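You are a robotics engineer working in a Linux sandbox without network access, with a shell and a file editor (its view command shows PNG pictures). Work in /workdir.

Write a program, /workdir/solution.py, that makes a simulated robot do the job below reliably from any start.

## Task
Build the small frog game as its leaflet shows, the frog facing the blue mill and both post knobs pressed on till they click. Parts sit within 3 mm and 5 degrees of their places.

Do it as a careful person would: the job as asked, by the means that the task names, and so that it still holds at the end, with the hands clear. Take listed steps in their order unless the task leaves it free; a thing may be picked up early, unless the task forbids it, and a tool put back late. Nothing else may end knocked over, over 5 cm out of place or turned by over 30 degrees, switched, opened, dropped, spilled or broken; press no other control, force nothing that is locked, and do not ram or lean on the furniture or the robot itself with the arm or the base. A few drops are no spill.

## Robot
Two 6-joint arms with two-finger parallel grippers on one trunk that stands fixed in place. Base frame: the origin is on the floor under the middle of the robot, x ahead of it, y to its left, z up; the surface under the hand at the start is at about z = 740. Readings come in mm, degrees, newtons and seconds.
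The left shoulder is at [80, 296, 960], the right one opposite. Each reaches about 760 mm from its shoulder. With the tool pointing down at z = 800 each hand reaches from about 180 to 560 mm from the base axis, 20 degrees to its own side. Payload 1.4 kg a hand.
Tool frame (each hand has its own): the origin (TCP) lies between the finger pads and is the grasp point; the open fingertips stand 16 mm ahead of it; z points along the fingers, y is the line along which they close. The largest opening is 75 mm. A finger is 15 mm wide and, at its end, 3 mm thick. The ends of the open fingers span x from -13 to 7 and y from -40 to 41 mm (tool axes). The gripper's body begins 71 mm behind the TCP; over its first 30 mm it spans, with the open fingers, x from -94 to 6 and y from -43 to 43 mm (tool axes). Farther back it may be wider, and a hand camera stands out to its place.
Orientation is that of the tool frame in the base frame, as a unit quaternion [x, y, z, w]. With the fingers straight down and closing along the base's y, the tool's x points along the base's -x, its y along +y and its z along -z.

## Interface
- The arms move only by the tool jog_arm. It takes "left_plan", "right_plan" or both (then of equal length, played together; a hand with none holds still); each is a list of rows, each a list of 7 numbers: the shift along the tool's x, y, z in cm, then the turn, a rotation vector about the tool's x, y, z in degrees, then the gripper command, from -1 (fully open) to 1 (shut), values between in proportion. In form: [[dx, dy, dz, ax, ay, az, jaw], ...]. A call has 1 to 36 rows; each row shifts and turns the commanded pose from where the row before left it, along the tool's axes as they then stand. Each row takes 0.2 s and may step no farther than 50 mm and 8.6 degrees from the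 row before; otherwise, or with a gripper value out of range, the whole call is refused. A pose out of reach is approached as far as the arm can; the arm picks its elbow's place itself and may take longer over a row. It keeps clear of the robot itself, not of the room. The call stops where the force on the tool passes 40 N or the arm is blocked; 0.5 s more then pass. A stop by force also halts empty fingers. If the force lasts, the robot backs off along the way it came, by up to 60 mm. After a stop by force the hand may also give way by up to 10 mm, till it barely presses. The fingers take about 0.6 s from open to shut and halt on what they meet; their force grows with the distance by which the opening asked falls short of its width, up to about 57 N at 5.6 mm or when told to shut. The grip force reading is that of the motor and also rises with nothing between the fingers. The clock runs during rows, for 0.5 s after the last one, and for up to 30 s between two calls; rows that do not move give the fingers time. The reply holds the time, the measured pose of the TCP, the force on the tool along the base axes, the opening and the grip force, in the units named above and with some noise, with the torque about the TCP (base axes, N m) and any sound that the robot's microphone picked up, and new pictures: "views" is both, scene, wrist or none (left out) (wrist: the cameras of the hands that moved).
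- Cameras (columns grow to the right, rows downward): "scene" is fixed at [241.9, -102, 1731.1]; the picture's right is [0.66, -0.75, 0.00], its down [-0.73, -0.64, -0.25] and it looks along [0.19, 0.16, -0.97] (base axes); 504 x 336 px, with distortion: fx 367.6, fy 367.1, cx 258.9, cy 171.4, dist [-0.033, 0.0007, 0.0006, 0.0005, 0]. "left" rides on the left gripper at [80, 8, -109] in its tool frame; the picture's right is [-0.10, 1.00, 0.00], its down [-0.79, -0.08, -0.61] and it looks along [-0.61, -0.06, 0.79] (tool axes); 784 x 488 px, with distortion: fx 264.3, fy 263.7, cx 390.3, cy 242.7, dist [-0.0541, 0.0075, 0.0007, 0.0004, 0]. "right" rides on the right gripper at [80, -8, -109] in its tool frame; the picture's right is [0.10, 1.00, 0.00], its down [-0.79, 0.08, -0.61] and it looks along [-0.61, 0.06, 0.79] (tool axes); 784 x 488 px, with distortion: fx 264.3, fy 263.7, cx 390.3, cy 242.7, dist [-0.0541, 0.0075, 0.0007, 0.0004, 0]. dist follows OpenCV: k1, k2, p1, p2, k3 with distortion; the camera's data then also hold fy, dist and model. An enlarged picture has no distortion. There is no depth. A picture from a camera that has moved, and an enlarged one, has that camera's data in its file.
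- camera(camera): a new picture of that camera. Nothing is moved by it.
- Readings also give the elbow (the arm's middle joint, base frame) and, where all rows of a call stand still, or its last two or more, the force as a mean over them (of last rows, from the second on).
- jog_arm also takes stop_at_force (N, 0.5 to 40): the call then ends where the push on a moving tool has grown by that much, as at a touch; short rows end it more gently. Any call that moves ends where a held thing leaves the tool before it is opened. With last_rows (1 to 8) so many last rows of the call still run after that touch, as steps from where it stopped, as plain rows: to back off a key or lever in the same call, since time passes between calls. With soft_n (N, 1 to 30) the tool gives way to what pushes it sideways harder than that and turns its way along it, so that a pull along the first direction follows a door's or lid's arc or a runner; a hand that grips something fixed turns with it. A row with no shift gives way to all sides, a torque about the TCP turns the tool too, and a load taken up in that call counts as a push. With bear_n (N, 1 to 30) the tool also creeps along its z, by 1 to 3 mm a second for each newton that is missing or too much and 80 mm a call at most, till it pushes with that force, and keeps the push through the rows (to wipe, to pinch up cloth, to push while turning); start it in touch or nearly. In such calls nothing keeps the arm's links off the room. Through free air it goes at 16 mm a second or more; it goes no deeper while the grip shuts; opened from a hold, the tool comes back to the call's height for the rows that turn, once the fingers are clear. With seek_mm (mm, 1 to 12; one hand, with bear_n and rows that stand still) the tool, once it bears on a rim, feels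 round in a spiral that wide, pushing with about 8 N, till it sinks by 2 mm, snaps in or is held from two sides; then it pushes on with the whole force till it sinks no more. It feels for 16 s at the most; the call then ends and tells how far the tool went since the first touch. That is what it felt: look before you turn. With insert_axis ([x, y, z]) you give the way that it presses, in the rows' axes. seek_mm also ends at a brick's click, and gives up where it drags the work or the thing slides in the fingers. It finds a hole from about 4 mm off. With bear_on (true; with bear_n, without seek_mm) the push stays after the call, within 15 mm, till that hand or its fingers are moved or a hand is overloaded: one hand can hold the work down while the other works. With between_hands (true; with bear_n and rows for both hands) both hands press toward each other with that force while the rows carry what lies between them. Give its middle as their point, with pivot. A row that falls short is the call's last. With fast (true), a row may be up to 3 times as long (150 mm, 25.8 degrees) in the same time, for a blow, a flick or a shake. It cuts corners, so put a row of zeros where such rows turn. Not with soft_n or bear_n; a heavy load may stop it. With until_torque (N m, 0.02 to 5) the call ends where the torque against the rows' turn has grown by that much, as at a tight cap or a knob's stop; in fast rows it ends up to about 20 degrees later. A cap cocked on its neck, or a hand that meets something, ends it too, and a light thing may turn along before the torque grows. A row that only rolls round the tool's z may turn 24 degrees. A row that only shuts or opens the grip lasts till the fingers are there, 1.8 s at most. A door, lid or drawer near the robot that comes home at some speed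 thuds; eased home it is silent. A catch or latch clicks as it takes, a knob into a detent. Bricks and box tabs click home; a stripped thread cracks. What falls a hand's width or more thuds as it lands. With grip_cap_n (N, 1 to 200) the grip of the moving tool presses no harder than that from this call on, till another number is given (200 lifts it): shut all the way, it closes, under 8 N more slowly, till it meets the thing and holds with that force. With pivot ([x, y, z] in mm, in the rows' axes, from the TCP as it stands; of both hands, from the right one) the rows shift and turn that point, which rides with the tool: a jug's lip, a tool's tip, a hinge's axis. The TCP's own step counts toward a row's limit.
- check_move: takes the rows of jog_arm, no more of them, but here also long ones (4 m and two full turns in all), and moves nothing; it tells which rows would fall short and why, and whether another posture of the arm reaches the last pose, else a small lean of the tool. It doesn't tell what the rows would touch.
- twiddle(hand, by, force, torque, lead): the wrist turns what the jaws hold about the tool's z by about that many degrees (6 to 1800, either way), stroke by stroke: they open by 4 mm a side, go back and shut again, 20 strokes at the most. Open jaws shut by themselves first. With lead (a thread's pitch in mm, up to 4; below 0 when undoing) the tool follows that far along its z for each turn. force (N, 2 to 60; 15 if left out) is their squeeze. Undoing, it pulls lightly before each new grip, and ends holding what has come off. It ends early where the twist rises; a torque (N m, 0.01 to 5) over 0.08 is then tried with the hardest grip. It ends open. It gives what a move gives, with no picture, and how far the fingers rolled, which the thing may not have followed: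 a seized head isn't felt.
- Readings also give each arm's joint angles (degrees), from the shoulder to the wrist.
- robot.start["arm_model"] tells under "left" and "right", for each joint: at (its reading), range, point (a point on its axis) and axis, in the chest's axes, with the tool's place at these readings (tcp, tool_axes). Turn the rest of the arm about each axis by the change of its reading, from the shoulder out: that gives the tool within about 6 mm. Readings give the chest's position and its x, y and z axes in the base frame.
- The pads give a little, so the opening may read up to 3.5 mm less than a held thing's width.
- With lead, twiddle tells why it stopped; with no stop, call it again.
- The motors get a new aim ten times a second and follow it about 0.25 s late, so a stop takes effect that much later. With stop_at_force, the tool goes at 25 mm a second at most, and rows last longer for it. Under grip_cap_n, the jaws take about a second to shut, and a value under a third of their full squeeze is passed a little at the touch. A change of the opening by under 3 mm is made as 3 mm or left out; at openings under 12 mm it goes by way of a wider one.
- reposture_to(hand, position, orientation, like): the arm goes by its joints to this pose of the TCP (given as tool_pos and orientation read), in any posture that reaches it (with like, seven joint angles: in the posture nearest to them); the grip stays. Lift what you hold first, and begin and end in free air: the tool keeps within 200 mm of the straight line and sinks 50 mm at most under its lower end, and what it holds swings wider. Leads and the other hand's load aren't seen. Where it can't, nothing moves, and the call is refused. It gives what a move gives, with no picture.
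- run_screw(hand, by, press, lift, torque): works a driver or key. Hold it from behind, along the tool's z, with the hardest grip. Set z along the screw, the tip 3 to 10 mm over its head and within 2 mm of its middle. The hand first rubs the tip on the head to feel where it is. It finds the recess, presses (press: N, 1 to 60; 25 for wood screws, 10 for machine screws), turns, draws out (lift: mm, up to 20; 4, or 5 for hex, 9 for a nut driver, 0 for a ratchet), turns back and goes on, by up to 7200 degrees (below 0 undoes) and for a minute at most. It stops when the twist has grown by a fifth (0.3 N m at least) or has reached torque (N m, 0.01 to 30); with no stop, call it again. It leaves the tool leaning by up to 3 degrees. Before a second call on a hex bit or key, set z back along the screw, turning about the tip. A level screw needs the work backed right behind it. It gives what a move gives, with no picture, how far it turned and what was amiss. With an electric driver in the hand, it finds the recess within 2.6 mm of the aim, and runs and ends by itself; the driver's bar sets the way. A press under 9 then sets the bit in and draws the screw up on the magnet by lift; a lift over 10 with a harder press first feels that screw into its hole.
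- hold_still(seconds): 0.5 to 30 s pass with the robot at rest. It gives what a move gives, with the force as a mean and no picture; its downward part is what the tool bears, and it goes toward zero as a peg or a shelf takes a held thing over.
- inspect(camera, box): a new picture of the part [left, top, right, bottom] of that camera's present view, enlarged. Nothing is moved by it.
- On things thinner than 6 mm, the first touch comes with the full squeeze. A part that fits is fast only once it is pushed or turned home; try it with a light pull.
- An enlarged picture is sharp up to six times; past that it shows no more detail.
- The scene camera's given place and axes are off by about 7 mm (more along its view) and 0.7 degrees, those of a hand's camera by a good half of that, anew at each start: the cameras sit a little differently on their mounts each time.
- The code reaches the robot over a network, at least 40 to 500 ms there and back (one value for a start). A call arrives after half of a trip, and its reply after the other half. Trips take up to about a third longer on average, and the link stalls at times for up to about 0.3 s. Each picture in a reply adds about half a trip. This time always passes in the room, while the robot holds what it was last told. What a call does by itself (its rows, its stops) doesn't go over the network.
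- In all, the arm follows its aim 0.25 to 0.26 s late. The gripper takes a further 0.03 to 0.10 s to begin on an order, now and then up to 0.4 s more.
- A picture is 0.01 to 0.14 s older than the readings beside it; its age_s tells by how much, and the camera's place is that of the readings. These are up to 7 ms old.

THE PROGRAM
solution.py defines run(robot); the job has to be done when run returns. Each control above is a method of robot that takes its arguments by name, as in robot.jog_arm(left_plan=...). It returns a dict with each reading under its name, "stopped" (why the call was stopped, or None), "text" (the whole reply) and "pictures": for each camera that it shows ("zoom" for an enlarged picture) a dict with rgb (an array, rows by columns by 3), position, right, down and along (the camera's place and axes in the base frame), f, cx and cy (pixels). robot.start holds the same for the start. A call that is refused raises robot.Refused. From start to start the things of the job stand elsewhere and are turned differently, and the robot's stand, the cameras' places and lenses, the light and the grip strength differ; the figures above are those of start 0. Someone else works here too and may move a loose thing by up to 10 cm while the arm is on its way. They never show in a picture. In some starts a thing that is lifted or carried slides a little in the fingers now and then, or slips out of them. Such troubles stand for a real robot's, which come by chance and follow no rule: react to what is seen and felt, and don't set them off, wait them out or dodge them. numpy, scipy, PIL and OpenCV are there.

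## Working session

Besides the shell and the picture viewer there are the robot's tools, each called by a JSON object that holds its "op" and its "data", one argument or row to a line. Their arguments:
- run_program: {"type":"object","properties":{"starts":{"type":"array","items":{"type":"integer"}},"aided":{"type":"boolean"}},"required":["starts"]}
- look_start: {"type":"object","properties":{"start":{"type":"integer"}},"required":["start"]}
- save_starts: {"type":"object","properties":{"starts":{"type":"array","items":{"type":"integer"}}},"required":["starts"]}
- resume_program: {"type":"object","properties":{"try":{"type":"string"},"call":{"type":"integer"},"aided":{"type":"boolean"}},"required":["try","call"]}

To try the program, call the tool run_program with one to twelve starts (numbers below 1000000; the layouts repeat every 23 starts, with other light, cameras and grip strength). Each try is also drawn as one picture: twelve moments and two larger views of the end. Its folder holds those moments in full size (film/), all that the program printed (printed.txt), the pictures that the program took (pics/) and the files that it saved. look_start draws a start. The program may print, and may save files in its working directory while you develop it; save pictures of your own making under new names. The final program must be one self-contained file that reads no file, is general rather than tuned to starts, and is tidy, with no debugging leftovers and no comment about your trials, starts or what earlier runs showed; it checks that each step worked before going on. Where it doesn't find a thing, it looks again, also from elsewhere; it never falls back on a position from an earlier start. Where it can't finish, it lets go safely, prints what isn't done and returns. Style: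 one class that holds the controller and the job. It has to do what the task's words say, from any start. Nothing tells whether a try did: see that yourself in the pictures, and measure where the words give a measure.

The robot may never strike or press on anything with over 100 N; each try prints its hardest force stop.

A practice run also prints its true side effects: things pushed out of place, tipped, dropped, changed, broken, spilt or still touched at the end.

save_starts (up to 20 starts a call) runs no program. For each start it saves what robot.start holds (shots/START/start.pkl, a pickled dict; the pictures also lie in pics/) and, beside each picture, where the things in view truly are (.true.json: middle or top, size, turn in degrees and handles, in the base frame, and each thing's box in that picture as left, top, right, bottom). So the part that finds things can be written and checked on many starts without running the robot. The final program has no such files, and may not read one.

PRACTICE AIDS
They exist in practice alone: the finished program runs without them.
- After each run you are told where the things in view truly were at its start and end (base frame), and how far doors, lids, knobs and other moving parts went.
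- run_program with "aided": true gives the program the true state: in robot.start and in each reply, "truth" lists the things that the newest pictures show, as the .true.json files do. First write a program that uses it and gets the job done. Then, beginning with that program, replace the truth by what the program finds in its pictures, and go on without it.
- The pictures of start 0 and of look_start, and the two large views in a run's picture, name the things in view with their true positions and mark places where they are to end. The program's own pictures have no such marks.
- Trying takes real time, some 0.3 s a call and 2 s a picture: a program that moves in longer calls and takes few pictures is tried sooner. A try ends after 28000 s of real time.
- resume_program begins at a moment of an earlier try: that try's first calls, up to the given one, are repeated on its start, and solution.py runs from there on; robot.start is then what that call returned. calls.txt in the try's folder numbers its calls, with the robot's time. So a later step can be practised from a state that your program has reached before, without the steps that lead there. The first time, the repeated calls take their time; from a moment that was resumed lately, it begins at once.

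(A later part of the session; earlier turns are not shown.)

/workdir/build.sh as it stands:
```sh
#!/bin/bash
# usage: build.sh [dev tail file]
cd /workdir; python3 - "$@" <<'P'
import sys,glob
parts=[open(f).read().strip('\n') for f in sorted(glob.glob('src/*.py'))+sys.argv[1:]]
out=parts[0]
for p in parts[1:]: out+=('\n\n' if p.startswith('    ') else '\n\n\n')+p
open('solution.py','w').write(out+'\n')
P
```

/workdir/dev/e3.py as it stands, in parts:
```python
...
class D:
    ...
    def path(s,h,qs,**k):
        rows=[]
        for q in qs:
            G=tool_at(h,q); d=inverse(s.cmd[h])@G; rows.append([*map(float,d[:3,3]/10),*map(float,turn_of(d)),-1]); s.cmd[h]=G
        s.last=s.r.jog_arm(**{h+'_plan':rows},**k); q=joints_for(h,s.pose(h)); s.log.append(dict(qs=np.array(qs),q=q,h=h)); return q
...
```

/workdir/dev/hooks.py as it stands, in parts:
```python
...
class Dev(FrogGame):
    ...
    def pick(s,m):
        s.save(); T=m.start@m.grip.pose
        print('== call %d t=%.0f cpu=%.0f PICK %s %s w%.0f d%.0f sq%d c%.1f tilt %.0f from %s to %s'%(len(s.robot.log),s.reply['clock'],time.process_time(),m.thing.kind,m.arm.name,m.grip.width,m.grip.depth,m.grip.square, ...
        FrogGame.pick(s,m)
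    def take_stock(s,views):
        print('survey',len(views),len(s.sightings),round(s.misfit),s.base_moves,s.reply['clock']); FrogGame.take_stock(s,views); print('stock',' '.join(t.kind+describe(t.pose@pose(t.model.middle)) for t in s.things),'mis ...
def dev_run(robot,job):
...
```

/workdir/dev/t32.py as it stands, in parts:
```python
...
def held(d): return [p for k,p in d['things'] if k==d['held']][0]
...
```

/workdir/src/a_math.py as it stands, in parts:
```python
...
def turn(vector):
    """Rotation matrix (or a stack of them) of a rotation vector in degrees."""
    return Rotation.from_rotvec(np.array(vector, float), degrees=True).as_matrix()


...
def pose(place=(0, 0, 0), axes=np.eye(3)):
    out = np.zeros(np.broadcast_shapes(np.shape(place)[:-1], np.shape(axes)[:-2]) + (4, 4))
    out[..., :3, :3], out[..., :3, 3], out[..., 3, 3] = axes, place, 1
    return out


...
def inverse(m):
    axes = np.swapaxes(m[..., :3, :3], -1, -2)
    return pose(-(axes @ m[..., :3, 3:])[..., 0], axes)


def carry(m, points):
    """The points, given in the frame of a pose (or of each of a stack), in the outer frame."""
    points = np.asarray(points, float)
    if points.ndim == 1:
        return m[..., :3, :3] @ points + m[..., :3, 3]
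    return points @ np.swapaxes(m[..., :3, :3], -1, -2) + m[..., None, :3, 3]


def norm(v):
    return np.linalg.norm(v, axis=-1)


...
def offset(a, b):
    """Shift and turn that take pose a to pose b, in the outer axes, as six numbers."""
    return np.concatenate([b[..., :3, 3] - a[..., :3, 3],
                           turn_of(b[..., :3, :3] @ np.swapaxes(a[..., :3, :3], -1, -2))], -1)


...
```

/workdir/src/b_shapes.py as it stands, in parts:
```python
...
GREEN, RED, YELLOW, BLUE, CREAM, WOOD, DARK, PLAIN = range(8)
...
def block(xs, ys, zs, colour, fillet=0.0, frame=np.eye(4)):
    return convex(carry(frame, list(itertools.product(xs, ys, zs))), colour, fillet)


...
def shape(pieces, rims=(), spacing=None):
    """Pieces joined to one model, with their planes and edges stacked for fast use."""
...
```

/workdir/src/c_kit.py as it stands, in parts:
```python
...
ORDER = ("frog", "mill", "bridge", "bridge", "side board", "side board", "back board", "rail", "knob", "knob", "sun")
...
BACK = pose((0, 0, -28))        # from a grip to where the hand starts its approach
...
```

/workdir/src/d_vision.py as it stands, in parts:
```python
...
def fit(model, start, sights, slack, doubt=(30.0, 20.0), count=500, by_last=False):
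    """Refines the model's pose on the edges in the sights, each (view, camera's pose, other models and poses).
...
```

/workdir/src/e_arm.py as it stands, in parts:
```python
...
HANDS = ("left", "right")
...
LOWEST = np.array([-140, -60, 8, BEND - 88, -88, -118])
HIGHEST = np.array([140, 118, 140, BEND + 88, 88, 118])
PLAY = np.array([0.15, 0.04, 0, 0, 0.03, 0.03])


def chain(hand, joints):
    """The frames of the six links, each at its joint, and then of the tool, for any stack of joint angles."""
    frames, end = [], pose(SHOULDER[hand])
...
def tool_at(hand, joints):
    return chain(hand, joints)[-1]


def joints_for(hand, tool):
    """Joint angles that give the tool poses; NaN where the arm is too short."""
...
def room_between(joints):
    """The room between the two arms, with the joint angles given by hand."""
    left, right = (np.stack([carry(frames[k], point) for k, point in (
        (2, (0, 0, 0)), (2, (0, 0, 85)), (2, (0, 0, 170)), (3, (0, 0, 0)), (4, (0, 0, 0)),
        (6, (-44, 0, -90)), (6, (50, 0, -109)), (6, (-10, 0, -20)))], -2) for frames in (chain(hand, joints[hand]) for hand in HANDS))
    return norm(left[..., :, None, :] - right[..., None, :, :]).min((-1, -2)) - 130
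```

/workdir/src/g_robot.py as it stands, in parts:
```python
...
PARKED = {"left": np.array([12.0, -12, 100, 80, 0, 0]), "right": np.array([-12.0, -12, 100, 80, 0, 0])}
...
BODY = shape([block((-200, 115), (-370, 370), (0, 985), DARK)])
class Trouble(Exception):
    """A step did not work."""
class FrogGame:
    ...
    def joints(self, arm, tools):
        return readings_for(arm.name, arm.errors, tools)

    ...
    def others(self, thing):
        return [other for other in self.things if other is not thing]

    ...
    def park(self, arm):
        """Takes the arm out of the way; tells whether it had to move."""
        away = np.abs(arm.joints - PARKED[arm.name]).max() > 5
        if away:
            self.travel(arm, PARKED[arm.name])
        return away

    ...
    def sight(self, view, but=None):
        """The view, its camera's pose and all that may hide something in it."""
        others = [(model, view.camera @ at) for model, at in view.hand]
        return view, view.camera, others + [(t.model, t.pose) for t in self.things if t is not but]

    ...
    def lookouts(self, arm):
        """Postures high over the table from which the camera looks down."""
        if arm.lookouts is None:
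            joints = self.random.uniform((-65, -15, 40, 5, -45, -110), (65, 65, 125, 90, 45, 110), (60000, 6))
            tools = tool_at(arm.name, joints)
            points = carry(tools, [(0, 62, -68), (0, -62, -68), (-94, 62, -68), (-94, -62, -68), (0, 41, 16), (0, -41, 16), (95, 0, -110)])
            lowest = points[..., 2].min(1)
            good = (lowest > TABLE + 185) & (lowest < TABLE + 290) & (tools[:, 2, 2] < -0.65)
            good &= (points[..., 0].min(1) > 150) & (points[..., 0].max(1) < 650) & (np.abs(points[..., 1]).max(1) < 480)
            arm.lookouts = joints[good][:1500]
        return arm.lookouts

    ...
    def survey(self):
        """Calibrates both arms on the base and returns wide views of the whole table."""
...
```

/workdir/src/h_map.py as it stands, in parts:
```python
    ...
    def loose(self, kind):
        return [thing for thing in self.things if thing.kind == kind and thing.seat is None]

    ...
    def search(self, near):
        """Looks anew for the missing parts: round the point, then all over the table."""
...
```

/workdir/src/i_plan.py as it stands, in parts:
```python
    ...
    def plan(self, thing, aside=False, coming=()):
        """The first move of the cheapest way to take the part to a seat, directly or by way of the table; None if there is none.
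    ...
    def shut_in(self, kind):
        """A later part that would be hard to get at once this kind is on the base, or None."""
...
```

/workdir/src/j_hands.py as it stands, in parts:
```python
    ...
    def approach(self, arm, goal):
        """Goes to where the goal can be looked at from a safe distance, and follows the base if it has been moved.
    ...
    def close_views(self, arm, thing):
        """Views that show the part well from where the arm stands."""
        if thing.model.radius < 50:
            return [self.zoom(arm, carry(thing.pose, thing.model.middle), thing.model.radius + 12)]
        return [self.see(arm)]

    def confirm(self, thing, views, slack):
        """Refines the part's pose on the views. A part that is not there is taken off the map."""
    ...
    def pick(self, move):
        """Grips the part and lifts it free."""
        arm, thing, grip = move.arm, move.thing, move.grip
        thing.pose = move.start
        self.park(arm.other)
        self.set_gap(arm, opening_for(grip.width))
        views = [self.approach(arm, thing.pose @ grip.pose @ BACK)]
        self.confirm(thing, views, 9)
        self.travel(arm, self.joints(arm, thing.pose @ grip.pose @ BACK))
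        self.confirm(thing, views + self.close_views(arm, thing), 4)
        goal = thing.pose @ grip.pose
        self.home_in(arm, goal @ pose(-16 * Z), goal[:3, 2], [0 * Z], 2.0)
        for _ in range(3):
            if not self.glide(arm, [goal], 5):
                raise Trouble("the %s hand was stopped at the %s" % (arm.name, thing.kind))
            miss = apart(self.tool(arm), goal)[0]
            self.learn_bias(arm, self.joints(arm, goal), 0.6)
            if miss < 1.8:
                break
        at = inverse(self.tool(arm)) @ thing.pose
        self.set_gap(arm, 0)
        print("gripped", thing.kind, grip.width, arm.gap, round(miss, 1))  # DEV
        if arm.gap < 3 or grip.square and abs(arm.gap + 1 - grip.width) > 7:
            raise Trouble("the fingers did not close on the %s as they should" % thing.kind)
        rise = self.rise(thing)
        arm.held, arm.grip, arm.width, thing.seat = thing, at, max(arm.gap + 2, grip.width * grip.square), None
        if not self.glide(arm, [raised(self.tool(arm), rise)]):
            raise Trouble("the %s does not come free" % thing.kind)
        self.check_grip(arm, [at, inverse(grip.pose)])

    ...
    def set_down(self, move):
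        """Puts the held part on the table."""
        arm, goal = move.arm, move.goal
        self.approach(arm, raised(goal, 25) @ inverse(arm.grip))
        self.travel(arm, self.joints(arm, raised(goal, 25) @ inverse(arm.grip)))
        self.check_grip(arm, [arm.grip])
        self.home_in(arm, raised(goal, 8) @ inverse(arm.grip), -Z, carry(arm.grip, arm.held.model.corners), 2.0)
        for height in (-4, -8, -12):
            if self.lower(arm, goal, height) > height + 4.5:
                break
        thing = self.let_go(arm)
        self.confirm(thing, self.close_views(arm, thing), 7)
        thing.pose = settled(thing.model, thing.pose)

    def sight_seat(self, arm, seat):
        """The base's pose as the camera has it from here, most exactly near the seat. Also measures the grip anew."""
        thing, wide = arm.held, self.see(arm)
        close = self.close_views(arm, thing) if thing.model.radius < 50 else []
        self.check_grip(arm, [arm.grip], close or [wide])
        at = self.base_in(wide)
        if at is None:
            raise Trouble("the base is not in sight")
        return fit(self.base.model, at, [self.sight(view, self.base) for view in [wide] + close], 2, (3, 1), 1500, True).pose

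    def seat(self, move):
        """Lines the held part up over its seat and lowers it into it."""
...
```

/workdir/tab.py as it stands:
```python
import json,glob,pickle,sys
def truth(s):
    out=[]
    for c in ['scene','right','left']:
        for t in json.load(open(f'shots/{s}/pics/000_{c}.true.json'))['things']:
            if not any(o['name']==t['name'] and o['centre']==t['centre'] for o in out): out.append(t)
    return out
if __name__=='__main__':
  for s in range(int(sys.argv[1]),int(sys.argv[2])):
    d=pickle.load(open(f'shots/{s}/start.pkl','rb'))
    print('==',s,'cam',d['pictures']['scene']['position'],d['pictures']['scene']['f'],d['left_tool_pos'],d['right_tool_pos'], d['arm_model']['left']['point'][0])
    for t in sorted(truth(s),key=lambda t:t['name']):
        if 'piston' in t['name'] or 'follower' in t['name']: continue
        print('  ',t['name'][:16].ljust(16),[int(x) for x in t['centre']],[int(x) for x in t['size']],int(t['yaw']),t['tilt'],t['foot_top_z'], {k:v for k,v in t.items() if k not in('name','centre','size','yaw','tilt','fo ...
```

```bash
cd /workdir; cat src/d_vision.py; cat dev/t21.py dev/t36.py
```

```text
# ---------------------------------------------------------------- pictures

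WOBBLE = 2.0        # mm by which views from different postures disagree


def project(view, points):
    """Pixels of points that are given in the camera's frame."""
    xy = points[..., :2] / np.maximum(points[..., 2:], 1.0)
    if view.dist is not None:
        k1, k2, p1, p2 = view.dist[:4]
        x, y = xy[..., :1], xy[..., 1:]
        r2 = np.minimum(x * x + y * y, 5)
        xy = xy * (1 + k1 * r2 + k2 * r2 * r2) + np.concatenate(
            [2 * p1 * x * y + p2 * (r2 + 2 * x * x), p1 * (r2 + 2 * y * y) + 2 * p2 * x * y], -1)
    return xy * view.focal + view.centre


def rays_of(view, pixels):
    """Directions, in the camera's frame, that the pixels look along."""
    pixels = np.asarray(pixels, float)
    rays = np.concatenate([(pixels - view.centre) / view.focal, np.ones_like(pixels[..., :1])], -1)
    for _ in range(8):
        rays[..., :2] += (pixels - project(view, rays)) / view.focal
    return unit(rays)


def within(view, pixels, margin=0):
    return ((pixels >= margin) & (pixels <= view.size - 1 - margin)).all(-1)


def sample(image, pixels):
    """The image's values at an array (n, m, 2) of pixels."""
    return cv2.remap(image, pixels.astype(np.float32), None, cv2.INTER_LINEAR, borderMode=cv2.BORDER_REPLICATE)


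def ramp(value, low, high):
    return np.clip((value - low) / (high - low), 0, 1)


def likeness(rgb):
    """How well each colour of the kit fits each of these values, from 0 to 1, along a new last axis."""
    r, g, b = np.moveaxis(np.log(rgb + 5), -1, 0)
    warm, cold, light = r - g, b - g, rgb.max(-1)
    return np.stack([
        ramp(warm, -0.04, -0.16) * ramp(cold, 0.08, -0.04),
        ramp(warm, 0.42, 0.58) * ramp(cold, -0.58, -0.42),
        ramp(cold, -0.56, -0.78) * ramp(warm, 0.7, 0.52) * ramp(warm - 0.5 * cold, 0.05, 0.25),
        ramp(cold, 0.12, 0.25) * ramp(warm, -0.04, -0.15),
        ramp(warm, 0.16, 0.11) * ramp(warm, -0.08, -0.03) * ramp(cold, -0.5, -0.38) * ramp(cold, -0.03, -0.1) * ramp(light, 35, 65),
        ramp(warm, 0.1, 0.17) * ramp(warm, 0.5, 0.4) * ramp(cold, -0.72, -0.6) * ramp(cold, -0.12, -0.24),
        ramp(cold, -0.22, -0.12) * ramp(cold, 0.25, 0.15) * ramp(np.abs(warm), 0.2, 0.1) * ramp(light, 130, 90),
        np.full_like(warm, 0.5)], -1)


def make_view(picture, balance=np.ones(3)):
    """The picture with its colours balanced. What is too bright to have a colour is taken for cream."""
    rgb = picture["rgb"].astype(np.float32) * np.float32(balance)
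    glare = (ramp(picture["rgb"].max(-1), 235.0, 252.0) * ramp(picture["rgb"].min(-1), 170.0, 200.0))[..., None]
    rgb = np.float32(rgb + glare * (rgb[..., 1:2] * (1.03, 1.0, 0.82) - rgb))
    axes = np.c_[picture["right"], picture["down"], picture["along"]]
    return Record(rgb=cv2.GaussianBlur(rgb, (0, 0), 0.6), size=np.array(rgb.shape[1::-1]), dist=picture.get("dist"),
                  focal=np.array([picture["f"], picture.get("fy", picture["f"])]),
                  centre=np.array([picture["cx"], picture["cy"]]),
                  camera=pose(picture["position"], Rotation.from_matrix(axes).as_matrix()))


def visible_outline(view, model, at, others, count):
    """About so many outline points of the model, which lies at that pose in the camera's frame."""
    eye = inverse(at)[:3, 3]
    pixel = max(norm(eye - model.middle) - model.radius / 2, 40) / view.focal[0]
    line = outline(model, eye, max(2 * pixel, 16 * model.radius / count))
    line.points, line.across = carry(at, line.points), line.across @ at[:3, :3].T
    keep = (line.points[:, 2] > 25) & within(view, project(view, line.points), 3)
    for other, other_at in others:
        back = inverse(other_at)
        keep[keep] = ~hidden(other, back[:3, 3], carry(back, line.points[keep]))
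    return Record(**{key: value[keep] for key, value in vars(line).items()})


def find_edges(view, line, reach, inward):
    """For each outline point, the three best edges of the picture across it, within reach pixels.

    inward is what an edge counts that has the model's colour on both sides.
    """
    pixels = project(view, line.points)
    along = project(view, line.points + 0.05 * unit(np.cross(line.points, line.across))) - pixels
    normals = unit(along[:, ::-1] * (1, -1))
    normals *= np.sign((normals * (project(view, line.points + 0.05 * line.across) - pixels)).sum(1))[:, None]
    stride = max(0.5, reach / 16)
    side = int(np.ceil(2.0 / stride))
    steps = np.arange(-int(reach / stride) - side - 1, int(reach / stride) + side + 2) * stride
    track = pixels[:, None] + steps[None, :, None] * normals[:, None]
    profile = sum(sample(view.rgb, track + k * unit(along)[:, None]) for k in (-1, 0, 1)) / 3
    slope = ndimage.gaussian_filter1d(profile, max(0.7, 0.6 / stride), axis=1, order=1, mode="nearest")
    slope = np.sqrt((slope ** 2).sum(2) + 2 * slope.var(2) * 3)[:, side:-side]
    inner, outer = profile[:, :-2 * side], profile[:, 2 * side:]
    contrast = np.log(outer + 12) - np.log(inner + 12)
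    strength = np.sqrt((contrast ** 2).mean(2) + 3 * contrast.var(2))
    rows = np.arange(len(pixels))
    like_in, like_out = likeness(inner)[rows, :, line.colour], likeness(outer)[rows, :, line.colour]
    kind = line.kind[:, None]
    fits = np.where(kind == 1, like_in * (1 - (1 - inward) * like_out), np.where(
        kind == 2, like_in * (contrast.mean(2) < 0), inward * np.minimum(like_in, like_out)))
    weight = (strength ** 2 / (strength ** 2 + 0.12 ** 2) * (0.1 * inward + fits))[:, 1:-1]
    before, here, after = slope[:, :-2], slope[:, 1:-1], slope[:, 2:]
    weight *= (here > before) & (here >= after) & (here > 0.25 * ndimage.maximum_filter1d(here, 2 * side + 1, axis=1))
    places = steps[side + 1:-side - 1] + stride * np.clip(0.5 * (after - before) / (2 * here - before - after + 1e-6), -0.5, 0.5)
    best = np.argsort(-weight, 1)[:, :3]
    return Record(pixels=pixels, normals=normals, places=np.take_along_axis(places, best, 1),
                  weights=np.take_along_axis(weight, best, 1))


def match_edges(view, points, edges, origin, spread):
    """Misses (pixels), weights and the misses' slopes with respect to a shift and turn about the origin."""
    pixels = project(view, points)
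    misses = edges.places - ((pixels - edges.pixels) * edges.normals).sum(1)[:, None]
    weights = edges.weights / (1 + (misses / spread) ** 2) ** 2
    pick = np.arange(len(points)), weights.argmax(1)
    slopes = np.stack([((project(view, points + 0.01 * axis) - pixels) * edges.normals).sum(1) * 100 for axis in (X, Y, Z)], 1)
    return misses[pick], weights[pick], np.c_[slopes, np.radians(np.cross(points - origin, slopes))]


def fit(model, start, sights, slack, doubt=(30.0, 20.0), count=500, by_last=False):
    """Refines the model's pose on the edges in the sights, each (view, camera's pose, other models and poses).

    slack is how far (mm) the start may be off; doubt is how firmly it is kept (mm and degrees, or a
    6 x 6 information matrix). Each of several cameras may be a little out of place; by_last takes the
    last one's place for exact. The result tells how well the outline matched.
    """
    size = 6 + 3 * len(sights)
    exact = [(by_last or len(sights) == 1) and norm(camera[:3, 3] - sights[-1][1][:3, 3]) < 0.5 for _, camera, _ in sights]
    prior = np.diag(np.r_[np.ones(6), np.repeat(np.where(exact, 1e-3, WOBBLE), 3)] ** -2.0)
    prior[:6, :6] = np.diag(np.repeat(doubt, 3) ** -2.0) if np.ndim(doubt) == 1 else doubt
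    middle = pose(model.middle)
    at, nudges = start @ middle, np.zeros((len(sights), 3))
    finest = min(norm(at[:3, 3] - camera[:3, 3]) / view.focal[0] for view, camera, _ in sights)
    rounds = [slack * 0.45 ** k for k in range(8) if slack * 0.45 ** k > 3 * finest] + [3 * finest]
    for reach in rounds:
        found = []
        for k, (view, camera, others) in enumerate(sights):
            back = inverse(camera)
            here = back @ pose(nudges[k]) @ at
            line = visible_outline(view, model, here @ inverse(middle), [(m, back @ p) for m, p in others],
                                   count if reach == rounds[-1] else count // 2)
            if len(line.points) > 3:
                pixels = max(3.0, reach * view.focal[0] / norm(here[:3, 3]))
                edges = find_edges(view, line, pixels, 0.4 - 0.35 * ramp(reach, 1.0, 3.0))
                found.append((k, view, back, carry(inverse(here), line.points), edges, pixels, line))
        if not found:
            return Record(pose=start, score=0.0, share=0.0, points=0)
        for narrow in (0.6, 0.45, 0.3, 0.22):
            information, pull, matched, total = np.zeros((size, size)), np.zeros(size), 0.0, 0
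            for k, view, back, points, edges, pixels, line in found:
                here, spread = back @ pose(nudges[k]) @ at, pixels * narrow
                misses, weights, slopes = match_edges(view, carry(here, points), edges, here[:3, 3], spread)
                slopes = (slopes.reshape(-1, 2, 3) @ back[:3, :3]).reshape(-1, 6)
                slopes = np.c_[slopes, np.kron(np.eye(len(sights))[k], slopes[:, :3])]
                trust = weights / spread ** 2 * min(0.5, 60 / len(points))
                information += slopes.T @ (slopes * trust[:, None])
                pull += slopes.T @ (misses * trust)
                matched += np.minimum(2.5 * weights, 1)[line.kind > 0].sum()
                total += (line.kind > 0).sum()
            step = np.linalg.solve(information + prior, pull + prior @ np.r_[offset(at, start @ middle), -nudges.ravel()])
            at, nudges = moved(at, step[:6]), nudges + step[6:].reshape(-1, 3)
    return Record(pose=at @ inverse(middle), score=matched, share=matched / max(total, 1), points=total)
exec(open('dev/lib.py').read())
from tab import truth
NAMES={'small frog game base':'base','brass frog':'frog','blue mill':'mill','yellow bridge':'bridge','sloping side board':'side board','lettered back board':'back board','top rail':'rail','yellow sun':'sun','post knob':'knob','board holder':'board holder','peg holder':'peg holder'}
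class R:
    def __init__(s,st): s.start=pickle.load(open(f'shots/{st}/start.pkl','rb'))
def world(st):
    g=FrogGame(R(st))
    for t in truth(st):
        k=NAMES.get(t['name'])
        if not k: continue
        m=KIT[k]; ax=turn(t['yaw']*Z)
        if (t['tilt'] or 0)>80: ax=ax@(turn(90*Y) if k=='bridge' and t['centre'][2]>755 else turn(90*X))
        at=pose(t['centre'],ax)@pose(-m.middle); th=g.add(k,settled(m,at) if t['centre'][2]<785 else at)
        if k=='base': g.base=th; th.pose=levelled(at)
    G=table_grid(4.); feet=np.vstack([carry(t.pose,t.model.corners) for t in g.things]); g.bare=((G[...,:2]>feet[:,:2].min(0))&(G[...,:2]<feet[:,:2].max(0))).all(-1)&(G[...,0]<g.base.pose[0,3]+150)
    return g
def show(g,m):
    T=(m.goal if m.seat is None else g.base.pose@m.goal)@m.grip.pose
    return '%s%s w%d c%.1f t%d/%d%s'%(m.thing.kind[:4],m.arm.name[0].upper(),m.grip.width,m.cost,np.degrees(np.arccos(-(m.start@m.grip.pose)[2,2])),np.degrees(np.arccos(-T[2,2])),'' if m.seat is not None else ' >(%d,%d,%d)'%(*m.goal[:2,3],np.degrees(np.arccos(np.clip(m.goal[2,2],-1,1)))))
if __name__=='__main__':
  for st in map(int,sys.argv[1:]):
    g=world(st); out=[]; t0=time.time()
    for kind in ORDER:
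        for _ in range(4):
            th=g.shut_in(kind)
            if not th: break
            m=g.plan(th,True)
            if not m: out.append('STUCK '+th.kind); break
            out.append('aside '+show(g,m)); th.pose=m.goal
        for _ in range(4):
            ms=[m for m in (g.plan(t) for t in g.loose(kind)) if m]
            if not ms:
                out.append('FAIL '+kind); th=g.loose(kind)[0]; th.seat=g.free_seats(kind)[0]; th.pose=g.base.pose@th.model.seats[th.seat]; break
            m=min(ms,key=lambda m:m.cost); out.append(show(g,m))
            m.thing.pose,m.thing.seat=(m.goal if m.seat is None else g.base.pose@m.goal),m.seat
            if m.seat is not None: break
    print(st,'%.0fs'%(time.time()-t0),' | '.join(out),flush=True)
exec(open('/workdir/dev/lib.py').read())
from scipy.optimize import differential_evolution
B,F=pickle.load(open('dev/body.pkl','rb')); F=F[tool_at('right',F)[:,0,3]<360][::2]
PT=[(1,(0,0,180)),(2,(0,0,0)),(2,(0,0,85)),(2,(0,0,170)),(3,(0,0,0)),(4,(0,0,0)),(6,(-44,0,-90)),(6,(70,-8,-109)),(6,(-5,0,-10))]
def pts(J):
    fr=chain('right',J); return np.stack([carry(fr[k],p) for k,p in PT],1)
PB,PF=pts(B),pts(F); print(len(PB),len(PF))
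def clear(P,v):
    Q=P.copy(); Q[...,1]=np.abs(Q[...,1]); rad=np.array([v[6],v[6],v[6],v[6],v[7],v[7],v[8],v[9],v[10]])
    d=np.minimum(norm(np.maximum(Q-v[:3],0)),norm(np.maximum(Q-v[3:6],0)))-rad
    return d
def loss(v):
    b=clear(PB,v).min(1); f=clear(PF,v).min(1)
    return (np.maximum(b,0)**1.3).sum()*2+(np.maximum(-f,0)**1.3).sum()*0.5
r=differential_evolution(loss,[(40,200),(250,450),(700,1100),(0,200),(30,300),(900,1400),(20,90),(20,90),(20,110),(10,110),(10,90)],seed=0,maxiter=120,popsize=12,tol=1e-4)
print(r.fun,r.x.round()); d=clear(PB,r.x); print(np.c_[d.min(1).round(),d.argmin(1),B.round()][np.argsort(-d.min(1))][:14]); print(np.sort(clear(PF,r.x).min(1))[:40:2].round(), np.bincount(d.argmin(1)))
```

```bash
cd /workdir; grep -n "leeway\|BODY" src/*.py | cut -c1-170; cat src/f_find.py
```

```text
src/e_arm.py:43:def leeway(joints):
src/e_arm.py:81:        margins[good] = np.minimum(margins[good], leeway(joints_for(hand, outer @ tools[good] @ inner) - errors[:6]))
src/g_robot.py:7:BODY = shape([block((-200, 115), (-370, 370), (0, 985), DARK)])
src/g_robot.py:118:        room = np.minimum(room, norm(points - np.clip(points, BODY.low, BODY.high)))
src/g_robot.py:144:            return (leeway(path) > min(0, *leeway(path[[0, -1]])) - 0.5).all() and all(
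src/g_robot.py:149:            return risen if leeway(risen) > 0 else joints + height * np.array([0, -0.2, 0.12, 0.04, 0, 0])
src/g_robot.py:193:        if leeway(path).min() < -1.5:
src/j_hands.py:12:        stands = stands[leeway(stands) > 2]
# ---------------------------------------------------------------- finding things

TURNS = Rotation.random(12000, random_state=0).as_matrix()


def sheet(view, model, at, grow=0):
    """A mask of the pixels that the model covers; it lies at that pose in the camera's frame."""
    mask = np.zeros(view.rgb.shape[:2], np.uint8)
    for piece in model.pieces:
        points = carry(at, piece.points)
        if points[:, 2].max() > 20:
            pixels = np.clip(project(view, points), -4000, 4000)
            cv2.fillConvexPoly(mask, cv2.convexHull(np.int32(np.round(pixels))), 1)
    return cv2.dilate(mask, np.ones((2 * grow + 1,) * 2, np.uint8))


def grey_balance(view, tool):
    """Gains for the three colours that make the grey fingers look grey and the scene of middling brightness."""
    mask = sheet(view, shape(fingers(WIDEST, FINGER[:3])), inverse(view.camera) @ tool)
    grey = np.median(view.rgb[cv2.erode(mask, np.ones((25, 25), np.uint8)) > 0] + 2, 0)
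    return grey[1] / grey * np.clip(95 / np.median(view.rgb[:200, :, 1]), 0.7, 2.2)


def uncovered(view, covers):
    """A mask of the pixels that neither the hand nor one of these models, each with its pose, covers."""
    mask = view.free.copy()
    for model, at in covers:
        mask[sheet(view, model, inverse(view.camera) @ at, 2) > 0] = 0
    return mask


def table_grid(cell):
    """Points over the part of the table that the arms can reach, as an array (x, y, 3)."""
    return np.stack(np.meshgrid(np.arange(140, 780, cell), np.arange(-540, 540, cell), [TABLE], indexing="ij"), -1)[:, :, 0]


def votes(views, maps, masks, points):
    """The mean of the views' maps at the points, and by how many views each point is seen."""
    total, count = 0.0, 0.0
    for view, values, mask in zip(views, maps, masks):
        inside = carry(inverse(view.camera), points)
        pixels = project(view, inside)
        seen = within(view, pixels, 2) & (inside[..., 2] > 0.45 * norm(inside)) & (norm(inside) < 620)
        seen = seen * sample(mask, pixels)
        total, count = total + seen * sample(values, pixels), count + seen
    return total / np.maximum(count, 1e-6), count


def colour_map(view, colour, scale=1.0):
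    """Where the view, of so many pixels to the mm, shows the colour. Cream has to be lighter than what lies round it, holes darker."""
    values = np.ascontiguousarray(view.like[..., colour])
    light = view.rgb[..., 1] + 5
    if colour == CREAM:
        return values * ramp(light / cv2.morphologyEx(light, cv2.MORPH_OPEN, np.ones((int(22 * scale) * 2 + 1,) * 2)), 1.2, 1.55)
    if colour == DARK:
        return ramp(light / cv2.morphologyEx(light, cv2.MORPH_CLOSE, np.ones((19, 19))), 0.75, 0.4)
    return values


def standing_poses(model, views, covers, count):
    """Upright poses on the table at which the model's level slices, each (colour, z), best match the views."""
    cell = 4.0
    grid = table_grid(cell)
    side = np.arange(-int(model.radius / cell) - 4, int(model.radius / cell) + 5) * cell
    patch = np.stack(np.meshgrid(side, side, [0.0], indexing="ij"), -1)[:, :, 0]
    masks = [uncovered(view, covers) for view in views]
    scores, yaws = 0.0, np.arange(0, 360 // len(model.same), 3)
    for colour, z in model.slices:
        mean, seen = votes(views, [colour_map(view, colour) for view in views], masks, grid + z * Z)
        if colour == DARK:
            depth = norm(patch[:, :, None, :2] - model.holes).min(-1) - 4
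        else:
            depth = depth_in([p for p in model.pieces if p.colour == colour], patch + z * Z)
        inside, beside = ramp(depth, 2, -2), (depth > 5) & (depth < 17)
        stamp = np.float32(inside / inside.sum() - beside / beside.sum())
        middle = (len(side) - 1) / 2
        scores = scores + np.array([
            cv2.filter2D(np.float32((mean - 0.2) * np.minimum(seen / min(len(views), 2), 1)), -1,
                         cv2.warpAffine(stamp, cv2.getRotationMatrix2D((middle, middle), float(yaw), 1), stamp.shape),
                         borderType=cv2.BORDER_CONSTANT) for yaw in yaws])
    peaks = np.argwhere(scores == ndimage.maximum_filter(scores, (9, 7, 7), mode="wrap"))
    peaks = peaks[np.argsort(-scores[tuple(peaks.T)])[:count]]
    return [pose(grid[i, j], turn(yaws[k] * Z)) for k, i, j in peaks]


def colour_spots(views, colour, covers, floor, region):
    """Points a little above the floor's height, in the region of the table's grid, at which the views agree on the colour.

    Each comes with its strength.
    """
    grid = table_grid(4.0) + floor * Z
    maps, masks = [colour_map(view, colour) for view in views], [uncovered(view, covers) for view in views]
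    heights, scores = (6, 15, 26, 38), []
    for z in heights:
        mean, seen = votes(views, maps, masks, grid + z * Z)
        scores.append(ndimage.gaussian_filter(mean * ramp(seen, 0.9, 2) * seen / (seen + 0.5), 1.2) * region(grid))
    best = np.max(scores, 0)
    spots = []
    for i, j in sorted(np.argwhere((best == ndimage.maximum_filter(best, 5)) & (best > 0.2)), key=lambda p: -best[tuple(p)]):
        point = grid[i, j] + heights[np.argmax([score[i, j] for score in scores])] * Z
        if all(norm(point - other) > 34 for other, _ in spots):
            spots.append((point, best[i, j]))
    return spots


def blob_at(sight, colour, point, radius, covers):
    """The patch of the colour that the sight shows within the radius of the point, and which pixels are open to view."""
    view, camera, others = sight
    inside = carry(inverse(camera), point)
    scale = view.focal[0] * norm(inside) / inside[2] ** 2
    middle = np.int32(project(view, inside)).tolist()
    near, far = (cv2.circle(np.zeros(view.rgb.shape[:2], np.uint8), middle, int(r * scale), 1, -1) for r in (radius / 4, radius))
    coarse = np.stack(np.meshgrid(*[np.arange(3.5, size, 8) for size in view.size]), -1)
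    points = carry(camera, rays_of(view, coarse.reshape(-1, 2)) * (norm(inside) - 12))
    behind = np.any([hidden(model, carry(inverse(at), camera[:3, 3]), carry(inverse(at), points)) for model, at in others], 0)
    open_ = np.uint8(uncovered(view, covers)) & (1 - cv2.resize(np.uint8(behind).reshape(coarse.shape[:2]), view.size.tolist()))
    mask = np.uint8(cv2.GaussianBlur(colour_map(view, colour, scale), (0, 0), 0.4 * scale) > 0.45) & far & open_
    _, labels = cv2.connectedComponents(cv2.dilate(mask, np.ones((int(3 * scale) + 1,) * 2)))
    touching = np.bincount(labels[(near & mask) > 0], minlength=2)
    mask &= np.isin(labels, np.flatnonzero(touching > max(0.15 * touching.max(), 12 * scale ** 2)))
    return Record(view=view, camera=camera, mask=mask, open=open_, scale=scale)


def tangent_planes(blob):
    """Planes through the camera that touch the blob where it is open to view: unit normals and offsets."""
    pixels = cv2.convexHull(cv2.findNonZero(blob.mask))[:, 0]
    rays = rays_of(blob.view, pixels) @ blob.camera[:3, :3].T
    middle = unit(rays.mean(0))
    first = unit(np.cross(middle, blob.camera[:3, 1]))
    ways = ring(1, 16) @ [first, np.cross(middle, first)]
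    spans = (rays @ ways.T) / (rays @ middle)[:, None]
    free = cv2.erode(blob.open, np.ones((11, 11)), borderValue=0)[tuple(pixels[spans.argmax(0)].T[::-1])] > 0
    normals = unit(ways - spans.max(0)[:, None] * middle)[free]
    return normals, normals @ blob.camera[:3, 3]


def poses_within(model, blobs, near, turns, count):
    """The poses, among these turns, in which the model best fills the blobs."""
    planes = [tangent_planes(blob) for blob in blobs]
    normals, offsets = (np.concatenate(column) for column in zip(*planes))
    if len(normals) < 5:
        return []
    slopes = np.c_[normals, block_diag(*[normal for normal, _ in planes])]
    coloured = np.vstack([piece.points for piece in model.pieces if piece.colour == model.colour_of])
    size, corners = slopes.shape[1], np.float32(coloured[ConvexHull(coloured).vertices] - model.middle)
    prior = np.diag(np.r_[[0.004] * 3, [WOBBLE ** -2] * (size - 3)])
    wanted = offsets - normals @ near - np.stack([(np.float32(normal @ turns) @ corners.T).max(1) for normal in normals], 1)
    weights = np.ones_like(wanted)
    for _ in range(3):
        shifts = np.linalg.solve((weights @ (slopes[:, :, None] * slopes[:, None]).reshape(-1, size * size)).reshape(-1, size, size)
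                                 + prior, ((weights * wanted) @ slopes)[..., None])[..., 0]
        misses = wanted - shifts @ slopes.T
        weights = 1 / (1 + (misses / 2) ** 2)
    costs = np.log1p((misses / 1.5) ** 2).mean(1)
    best = np.argsort(costs)[:600]
    poses, costs, shifts = pose(near + shifts[best, :3], turns[best]) @ pose(-model.middle), costs[best], shifts[best]
    for k, blob in enumerate(blobs, 1):
        outside = cv2.distanceTransform(blob.open - blob.mask, cv2.DIST_L2, 3) / blob.scale
        points = carry(inverse(blob.camera) @ pose(shifts[:, 3 * k:3 * k + 3]) @ poses, model.skin[::len(model.skin) // 250 + 1])
        costs = costs + 3 * np.log1p(sample(outside, project(blob.view, points)) ** 2).mean(1) / len(blobs)
    chosen = []
    for k in np.argsort(costs):
        if len(chosen) < count and all(apart(poses[k], poses[j] @ model.same)[1].min() > 22 for j in chosen):
            chosen.append(k)
    return list(poses[chosen])


def overlap(model, at, blob):
    """How well the model, at that pose, covers the blob and no more, from 0 to 1."""
    drawn = sheet(blob.view, model, inverse(blob.camera) @ at) & blob.open
    return (drawn & blob.mask).sum() / max((drawn | blob.mask).sum(), 1)


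def recognise(model, point, blobs, sights, things):
    """The model's best fit to the blobs at the point, in any attitude; its merit tells how good that is.

    It should neither sink into the table nor float over it and the things.
    """
    level = np.array([turn(yaw * Z) @ turn(rest) for yaw in range(0, 360, 6) for rest, _ in model.rests])
    resting = poses_within(model, blobs, point, level, 3) + [pose(point - model.middle)]
    starts = poses_within(model, blobs, point, TURNS, 5) + resting + [settled(model, at, 30) for at in resting]
    results = [fit(model, start, sights, 6, count=300) for start in starts]
    for result in results:
        skin = carry(result.pose, model.skin)
        height = skin[:, 2].min() - TABLE
        afloat = min([height] + [distance_to(thing.model, carry(inverse(thing.pose), skin)).min() for thing in things])
        cover = np.mean([overlap(model, result.pose, blob) for blob in blobs])
        result.merit = result.share * (0.3 + cover) / (1 + max(-height - 6, afloat - 6, 0) / 8)
    return max(results, key=lambda result: result.merit)


def shifted_to_match(view, model, at, reach):
    """The pose swung about the camera, by up to reach pixels, so that its outline best parts its colours from the rest."""
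    line = visible_outline(view, model, inverse(view.camera) @ at, view.hand, 300)
    keep = (line.kind == 1) & (line.colour != PLAIN)
    if keep.sum() < 5:
        return at
    pixels, colours = project(view, line.points[keep]), line.colour[keep]
    normals = unit(project(view, line.points[keep] + 0.05 * line.across[keep]) - pixels)
    shifts = np.array(list(itertools.product(np.linspace(-reach, reach, 31), repeat=2)))
    inner, outer = (np.clip(pixels + shifts[:, None] + k * max(1, reach / 30) * normals, 0, view.size - 1).astype(int) for k in (-1.5, 2.5))
    gains = (view.like[inner[..., 1], inner[..., 0], colours] - view.like[outer[..., 1], outer[..., 0], colours]).sum(1)
    before, after = rays_of(view, pixels.mean(0) + [(0, 0), shifts[gains.argmax()]])
    return view.camera @ spin(np.degrees(np.cross(before, after))) @ inverse(view.camera) @ at


def levelled(at):
    """The nearest pose that stands upright on the table."""
    return pose((*at[:2, 3], TABLE), turn(heading(at) * Z))


def settled(model, at, reach=5):
    """The pose, set on the table if the model is within reach of it."""
    height = carry(at, model.corners)[:, 2].min() - TABLE
    return raised(at, -height) if height < reach else at


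def bare_table(views, things):
    """A mask, over the table's grid, of the wood that shows between the things and on which nothing unknown stands."""
    grid = table_grid(4.0)
    covers = [(thing.model, thing.pose) for thing in things]
    wood, seen = votes(views, [ramp(view.like[..., WOOD], 0, 0.3) for view in views], [uncovered(view, covers) for view in views], grid)
    feet = np.vstack([carry(thing.pose, thing.model.corners) for thing in things])
    inside = ((grid[..., :2] > feet[:, :2].min(0)) & (grid[..., :2] < feet[:, :2].max(0))).all(-1)
    return inside & (ndimage.median_filter(np.where(seen < 0.5, 1, wood), 5) > 0.3)
```

```bash
cd /workdir; python3 - <<'P'
import re
def sub(f,a,b,n=1):
    s=open(f).read(); assert a in s,(f,a); open(f,'w').write(s.replace(a,b) if n==0 else s.replace(a,b,n))
sub('src/e_arm.py','''PLAY = np.array([0.15, 0.04, 0, 0, 0.03, 0.03])
''','''PLAY = np.array([0.15, 0.04, 0, 0, 0.03, 0.03])
TRUNK = np.array([(167, 411, 849), (30, 288, 1022)])        # the outer corners of the robot's two blocks
BULK = ((2, 0 * Z, 90), (2, 85 * Z, 90), (2, 170 * Z, 90), (3, 0 * Z, 42), (4, 0 * Z, 42),
        (6, (-44, 0, -90), 77), (6, (70, -8, -109), 27), (6, (70, 8, -109), 27), (6, (-5, 0, -10), 44))
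''')
sub('src/e_arm.py','''def leeway(joints):
    """How many degrees the joints are inside their ranges. A nearly straight elbow gains little reach for a degree."""
    return np.nan_to_num(np.minimum((joints - LOWEST) * (1, 1, 0.4, 1, 1, 1), HIGHEST - joints), nan=-99).min(-1)
''','''def bulk_of(hand, joints):
    """The middles of the balls round the arm."""
    frames = chain(hand, joints)
    return np.stack([carry(frames[link], point) for link, point, _ in BULK], -2)


def leeway(hand, joints):
    """How many degrees the joints are inside their ranges and short of bringing the arm to the trunk.

    A nearly straight elbow gains little reach for a degree.
    """
    margins = np.array(np.nan_to_num(np.minimum((joints - LOWEST) * (1, 1, 0.4, 1, 1, 1), HIGHEST - joints), nan=-99).min(-1))
    points = bulk_of(hand, joints[margins > -3])
    points[..., 1] = np.abs(points[..., 1])
    rooms = norm(np.maximum(points[..., None, :] - TRUNK, 0)).min(-1) - [radius for _, _, radius in BULK]
    margins[margins > -3] = np.minimum(margins[margins > -3], (rooms.min(-1) - 7) / 2.5)
    return margins
''')
sub('src/e_arm.py','leeway(joints_for(hand, outer @ tools[good] @ inner) - errors[:6])','leeway(hand, joints_for(hand, outer @ tools[good] @ inner) - errors[:6])')
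s=open('src/e_arm.py').read()
i=s.index('    left, right = (np.stack([carry(frames[k]')
s=s[:i]+'''    left, right = (bulk_of(hand, joints[hand]) for hand in HANDS)
    return norm(left[..., :, None, :] - right[..., None, :, :]).min((-1, -2)) - 130
'''
open('src/e_arm.py','w').write(s)
sub('src/g_robot.py','BODY = shape([block((-200, 115), (-370, 370), (0, 985), DARK)])\n','')
sub('src/g_robot.py','''        room = np.minimum(room, norm(points - np.clip(points, BODY.low, BODY.high)))
''','''        room = np.minimum(room, norm(np.maximum(points - TRUNK[0], 0) * (1, 0, 1)))
''')
sub('src/g_robot.py','(leeway(path) > min(0, *leeway(path[[0, -1]])) - 0.5)','(leeway(arm.name, path) > min(0, *leeway(arm.name, path[[0, -1]])) - 0.5)')
sub('src/g_robot.py','leeway(risen)','leeway(arm.name, risen)')
sub('src/g_robot.py','if leeway(path).min() < -1.5','if leeway(arm.name, path).min() < -1.5')
sub('src/g_robot.py','''            arm.lookouts = joints[good][:1500]''','''            arm.lookouts = joints[good & (leeway(arm.name, joints) > 3)][:1500]''')
sub('src/j_hands.py','leeway(stands)','leeway(arm.name, stands)')
P
cat > dev/t37.py <<'P'
exec(open('/workdir/dev/lib.py').read())
for h in HANDS: print(leeway(h,PARKED[h]),leeway(h,PARKED[h] + (0, 10, -10, -15, 0, 0)),leeway(h,np.array([PARKED[h]]*2)),leeway(h,np.full(6,np.nan)), tool_at(h,PARKED[h])[:3,3])
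print(room_between(PARKED))
P
python3 dev/t37.py; export OMP_NUM_THREADS=1; (python3 dev/t21.py 6 &  python3 dev/t21.py 1; wait)
```

```text
21.769999999999996 32.800000000000004 [21.77 21.77] -99.0 [279.28 346.61 982.84]
21.769999999999996 32.800000000000004 [21.77 21.77] -99.0 [ 279.28 -346.61  982.84]
455.4924684503569
1 34s frogR w31 c0.2 t0/0 | millR w25 c0.8 t0/0 | bridR w11 c0.0 t0/0 | bridR w45 c6.8 t40/39 >(472,-344,0) | bridR w11 c0.0 t0/0 | sideL w8 c0.2 t15/15 | sideR w8 c1.9 t40/40 | backR w8 c1.1 t55/55 | railR w24 c2.6 t23/23 | knobL w23 c0.9 t31/31 | knobL w23 c7.2 t39/39 >(296,128,0) | knobR w23 c0.6 t15/15 | sunR w10 c0.4 t31/31
6 67s frogR w31 c5.2 t0/0 >(528,-210,0) | frogR w31 c0.2 t23/24 | millR w25 c0.9 t15/16 | bridL w11 c0.0 t0/0 | bridR w11 c0.2 t23/24 | sideL w8 c0.1 t8/8 | sideL w8 c0.9 t23/24 | aside sunL w16 c9.0 t15/15 >(408,344,0) | backL w8 c1.4 t55/56 | railL w24 c4.6 t31/32 | knobL w23 c0.6 t23/24 | knobR w23 c1.3 t48/48 | sunL w10 c0.6 t32/32
```

```bash
cd /workdir; cat > dev/ed.py <<'P'
def sub(f,a,b,n=1):
    f='/workdir/src/'+[x for x in sorted(__import__('os').listdir('/workdir/src')) if x.startswith(f)][0]
    s=open(f).read(); assert a in s,(f,a); open(f,'w').write(s.replace(a,b) if n==0 else s.replace(a,b,n))
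def redef(f,name,text):
    """replace the def/method of that name"""
    import re
    f='/workdir/src/'+[x for x in sorted(__import__('os').listdir('/workdir/src')) if x.startswith(f)][0]
    s=open(f).read(); m=re.search(r'^( *)def %s\('%name,s,re.M); ind=m.group(1)
    e=re.search(r'\n\n+(?=%s\S|\S)'%ind,s[m.start():]); end=m.start()+e.start() if e else len(s.rstrip('\n'))
    open(f,'w').write(s[:m.start()]+text.strip('\n')+s[end:] if text else s[:m.start()]+s[end:].lstrip('\n'))
P
python3 - <<'P'
exec(open('/workdir/dev/ed.py').read())
sub('j','''        self.check_grip(arm, [at, inverse(grip.pose)])''','''        arm.guesses = [at, inverse(grip.pose)]
        self.check_grip(arm)''')
redef('j','check_grip','''
    def check_grip(self, arm, views=None):
        """Measures how the part lies in the hand. If it is not as it was taken, it is looked for as if it had slid."""
        thing, model, tool = arm.held, arm.held.model, self.tool(arm)
        if arm.gap < min(arm.width - 8, 3.5):
            self.things, self.lost_at, arm.held = self.others(thing), tool[:3, 3], None
            raise Trouble("the %s has slipped out of the fingers" % thing.kind)
        sights = [self.sight(view, thing) for view in views or self.close_views(arm, thing)]
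        axes = block_diag(tool[:3, :3], tool[:3, :3])
        doubt = axes @ np.diag(np.array([2.5, 1.2, 2.5, 2.5, 4, 2.5]) ** -2) @ axes.T
        result = max((fit(model, tool @ guess, sights, 4, doubt, 900, True) for guess in arm.guesses), key=lambda result: result.score)
        if result.share < 0.45:
            slid = [tool @ pose((x, 0, z), turn(a * Y)) @ arm.grip for x, z, a in
                    ((0, 0, -28), (0, 0, -12), (0, 0, 0), (0, 0, 12), (0, 0, 28), (-7, 0, 0), (7, 0, 0), (0, 7, 0))]
            rough = max((fit(model, start, sights, 8, (8, 15), 400, True) for start in slid), key=lambda result: result.score)
            rough = fit(model, rough.pose, sights, 2, doubt, 900, True)
            print("  slid?", round(result.share, 2), round(rough.share, 2), offset(arm.grip, inverse(tool) @ rough.pose))  # DEV
            if rough.share > result.share + 0.15 and rough.score > 1.25 * result.score:
                result, arm.guesses = rough, [inverse(tool) @ rough.pose]
        print("  in hand", round(result.share, 2), result.points, offset(arm.grip @ pose(model.middle), inverse(tool) @ result.pose @ pose(model.middle)))  # DEV
        arm.grip, thing.pose = inverse(tool) @ result.pose, result.pose
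''')
sub('j','self.check_grip(arm, [arm.grip])','self.check_grip(arm)',0)
sub('j','self.check_grip(arm, [arm.grip], close or [wide])','self.check_grip(arm, close or [wide])')
sub('j','self.confirm(thing, views + self.close_views(arm, thing), 4)','self.confirm(thing, views + self.close_views(arm, thing), 6)')
sub('j','''        views = [self.approach(arm, thing.pose @ grip.pose @ BACK)]
        self.confirm(thing, views, 9)''','''        views = [self.approach(arm, thing.pose @ grip.pose @ BACK)]
        views = self.close_views(arm, thing) if thing.model.radius < 50 else views
        self.confirm(thing, views, 9)''')
P
cat > dev/e5.py <<'P'
def job(g):
    if not g.resumed: g.take_stock(g.survey())
    for n,kind in enumerate(ORDER):
        if sum(t.kind==kind and t.seat is not None for t in g.things)>=ORDER[:n+1].count(kind): continue
        for _ in range(4):
            th=g.shut_in(kind)
            m=th and g.plan(th,True)
            if not m: break
            g.pick(m); g.set_down(g.plan(th,True))
        for _ in range(3):
            move=min((m for m in map(g.plan,g.loose(kind)) if m),key=lambda m:m.cost)
            g.pick(move); move=g.plan(move.thing)
            if move.seat is None: g.set_down(move)
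            else: g.seat(move); break
    for a in g.arms.values(): g.park(a)
def run(robot): dev_run(robot,job)
P
./build.sh dev/hooks.py dev/e5.py; python3 -c "import solution"
```

```text
(no output)
```

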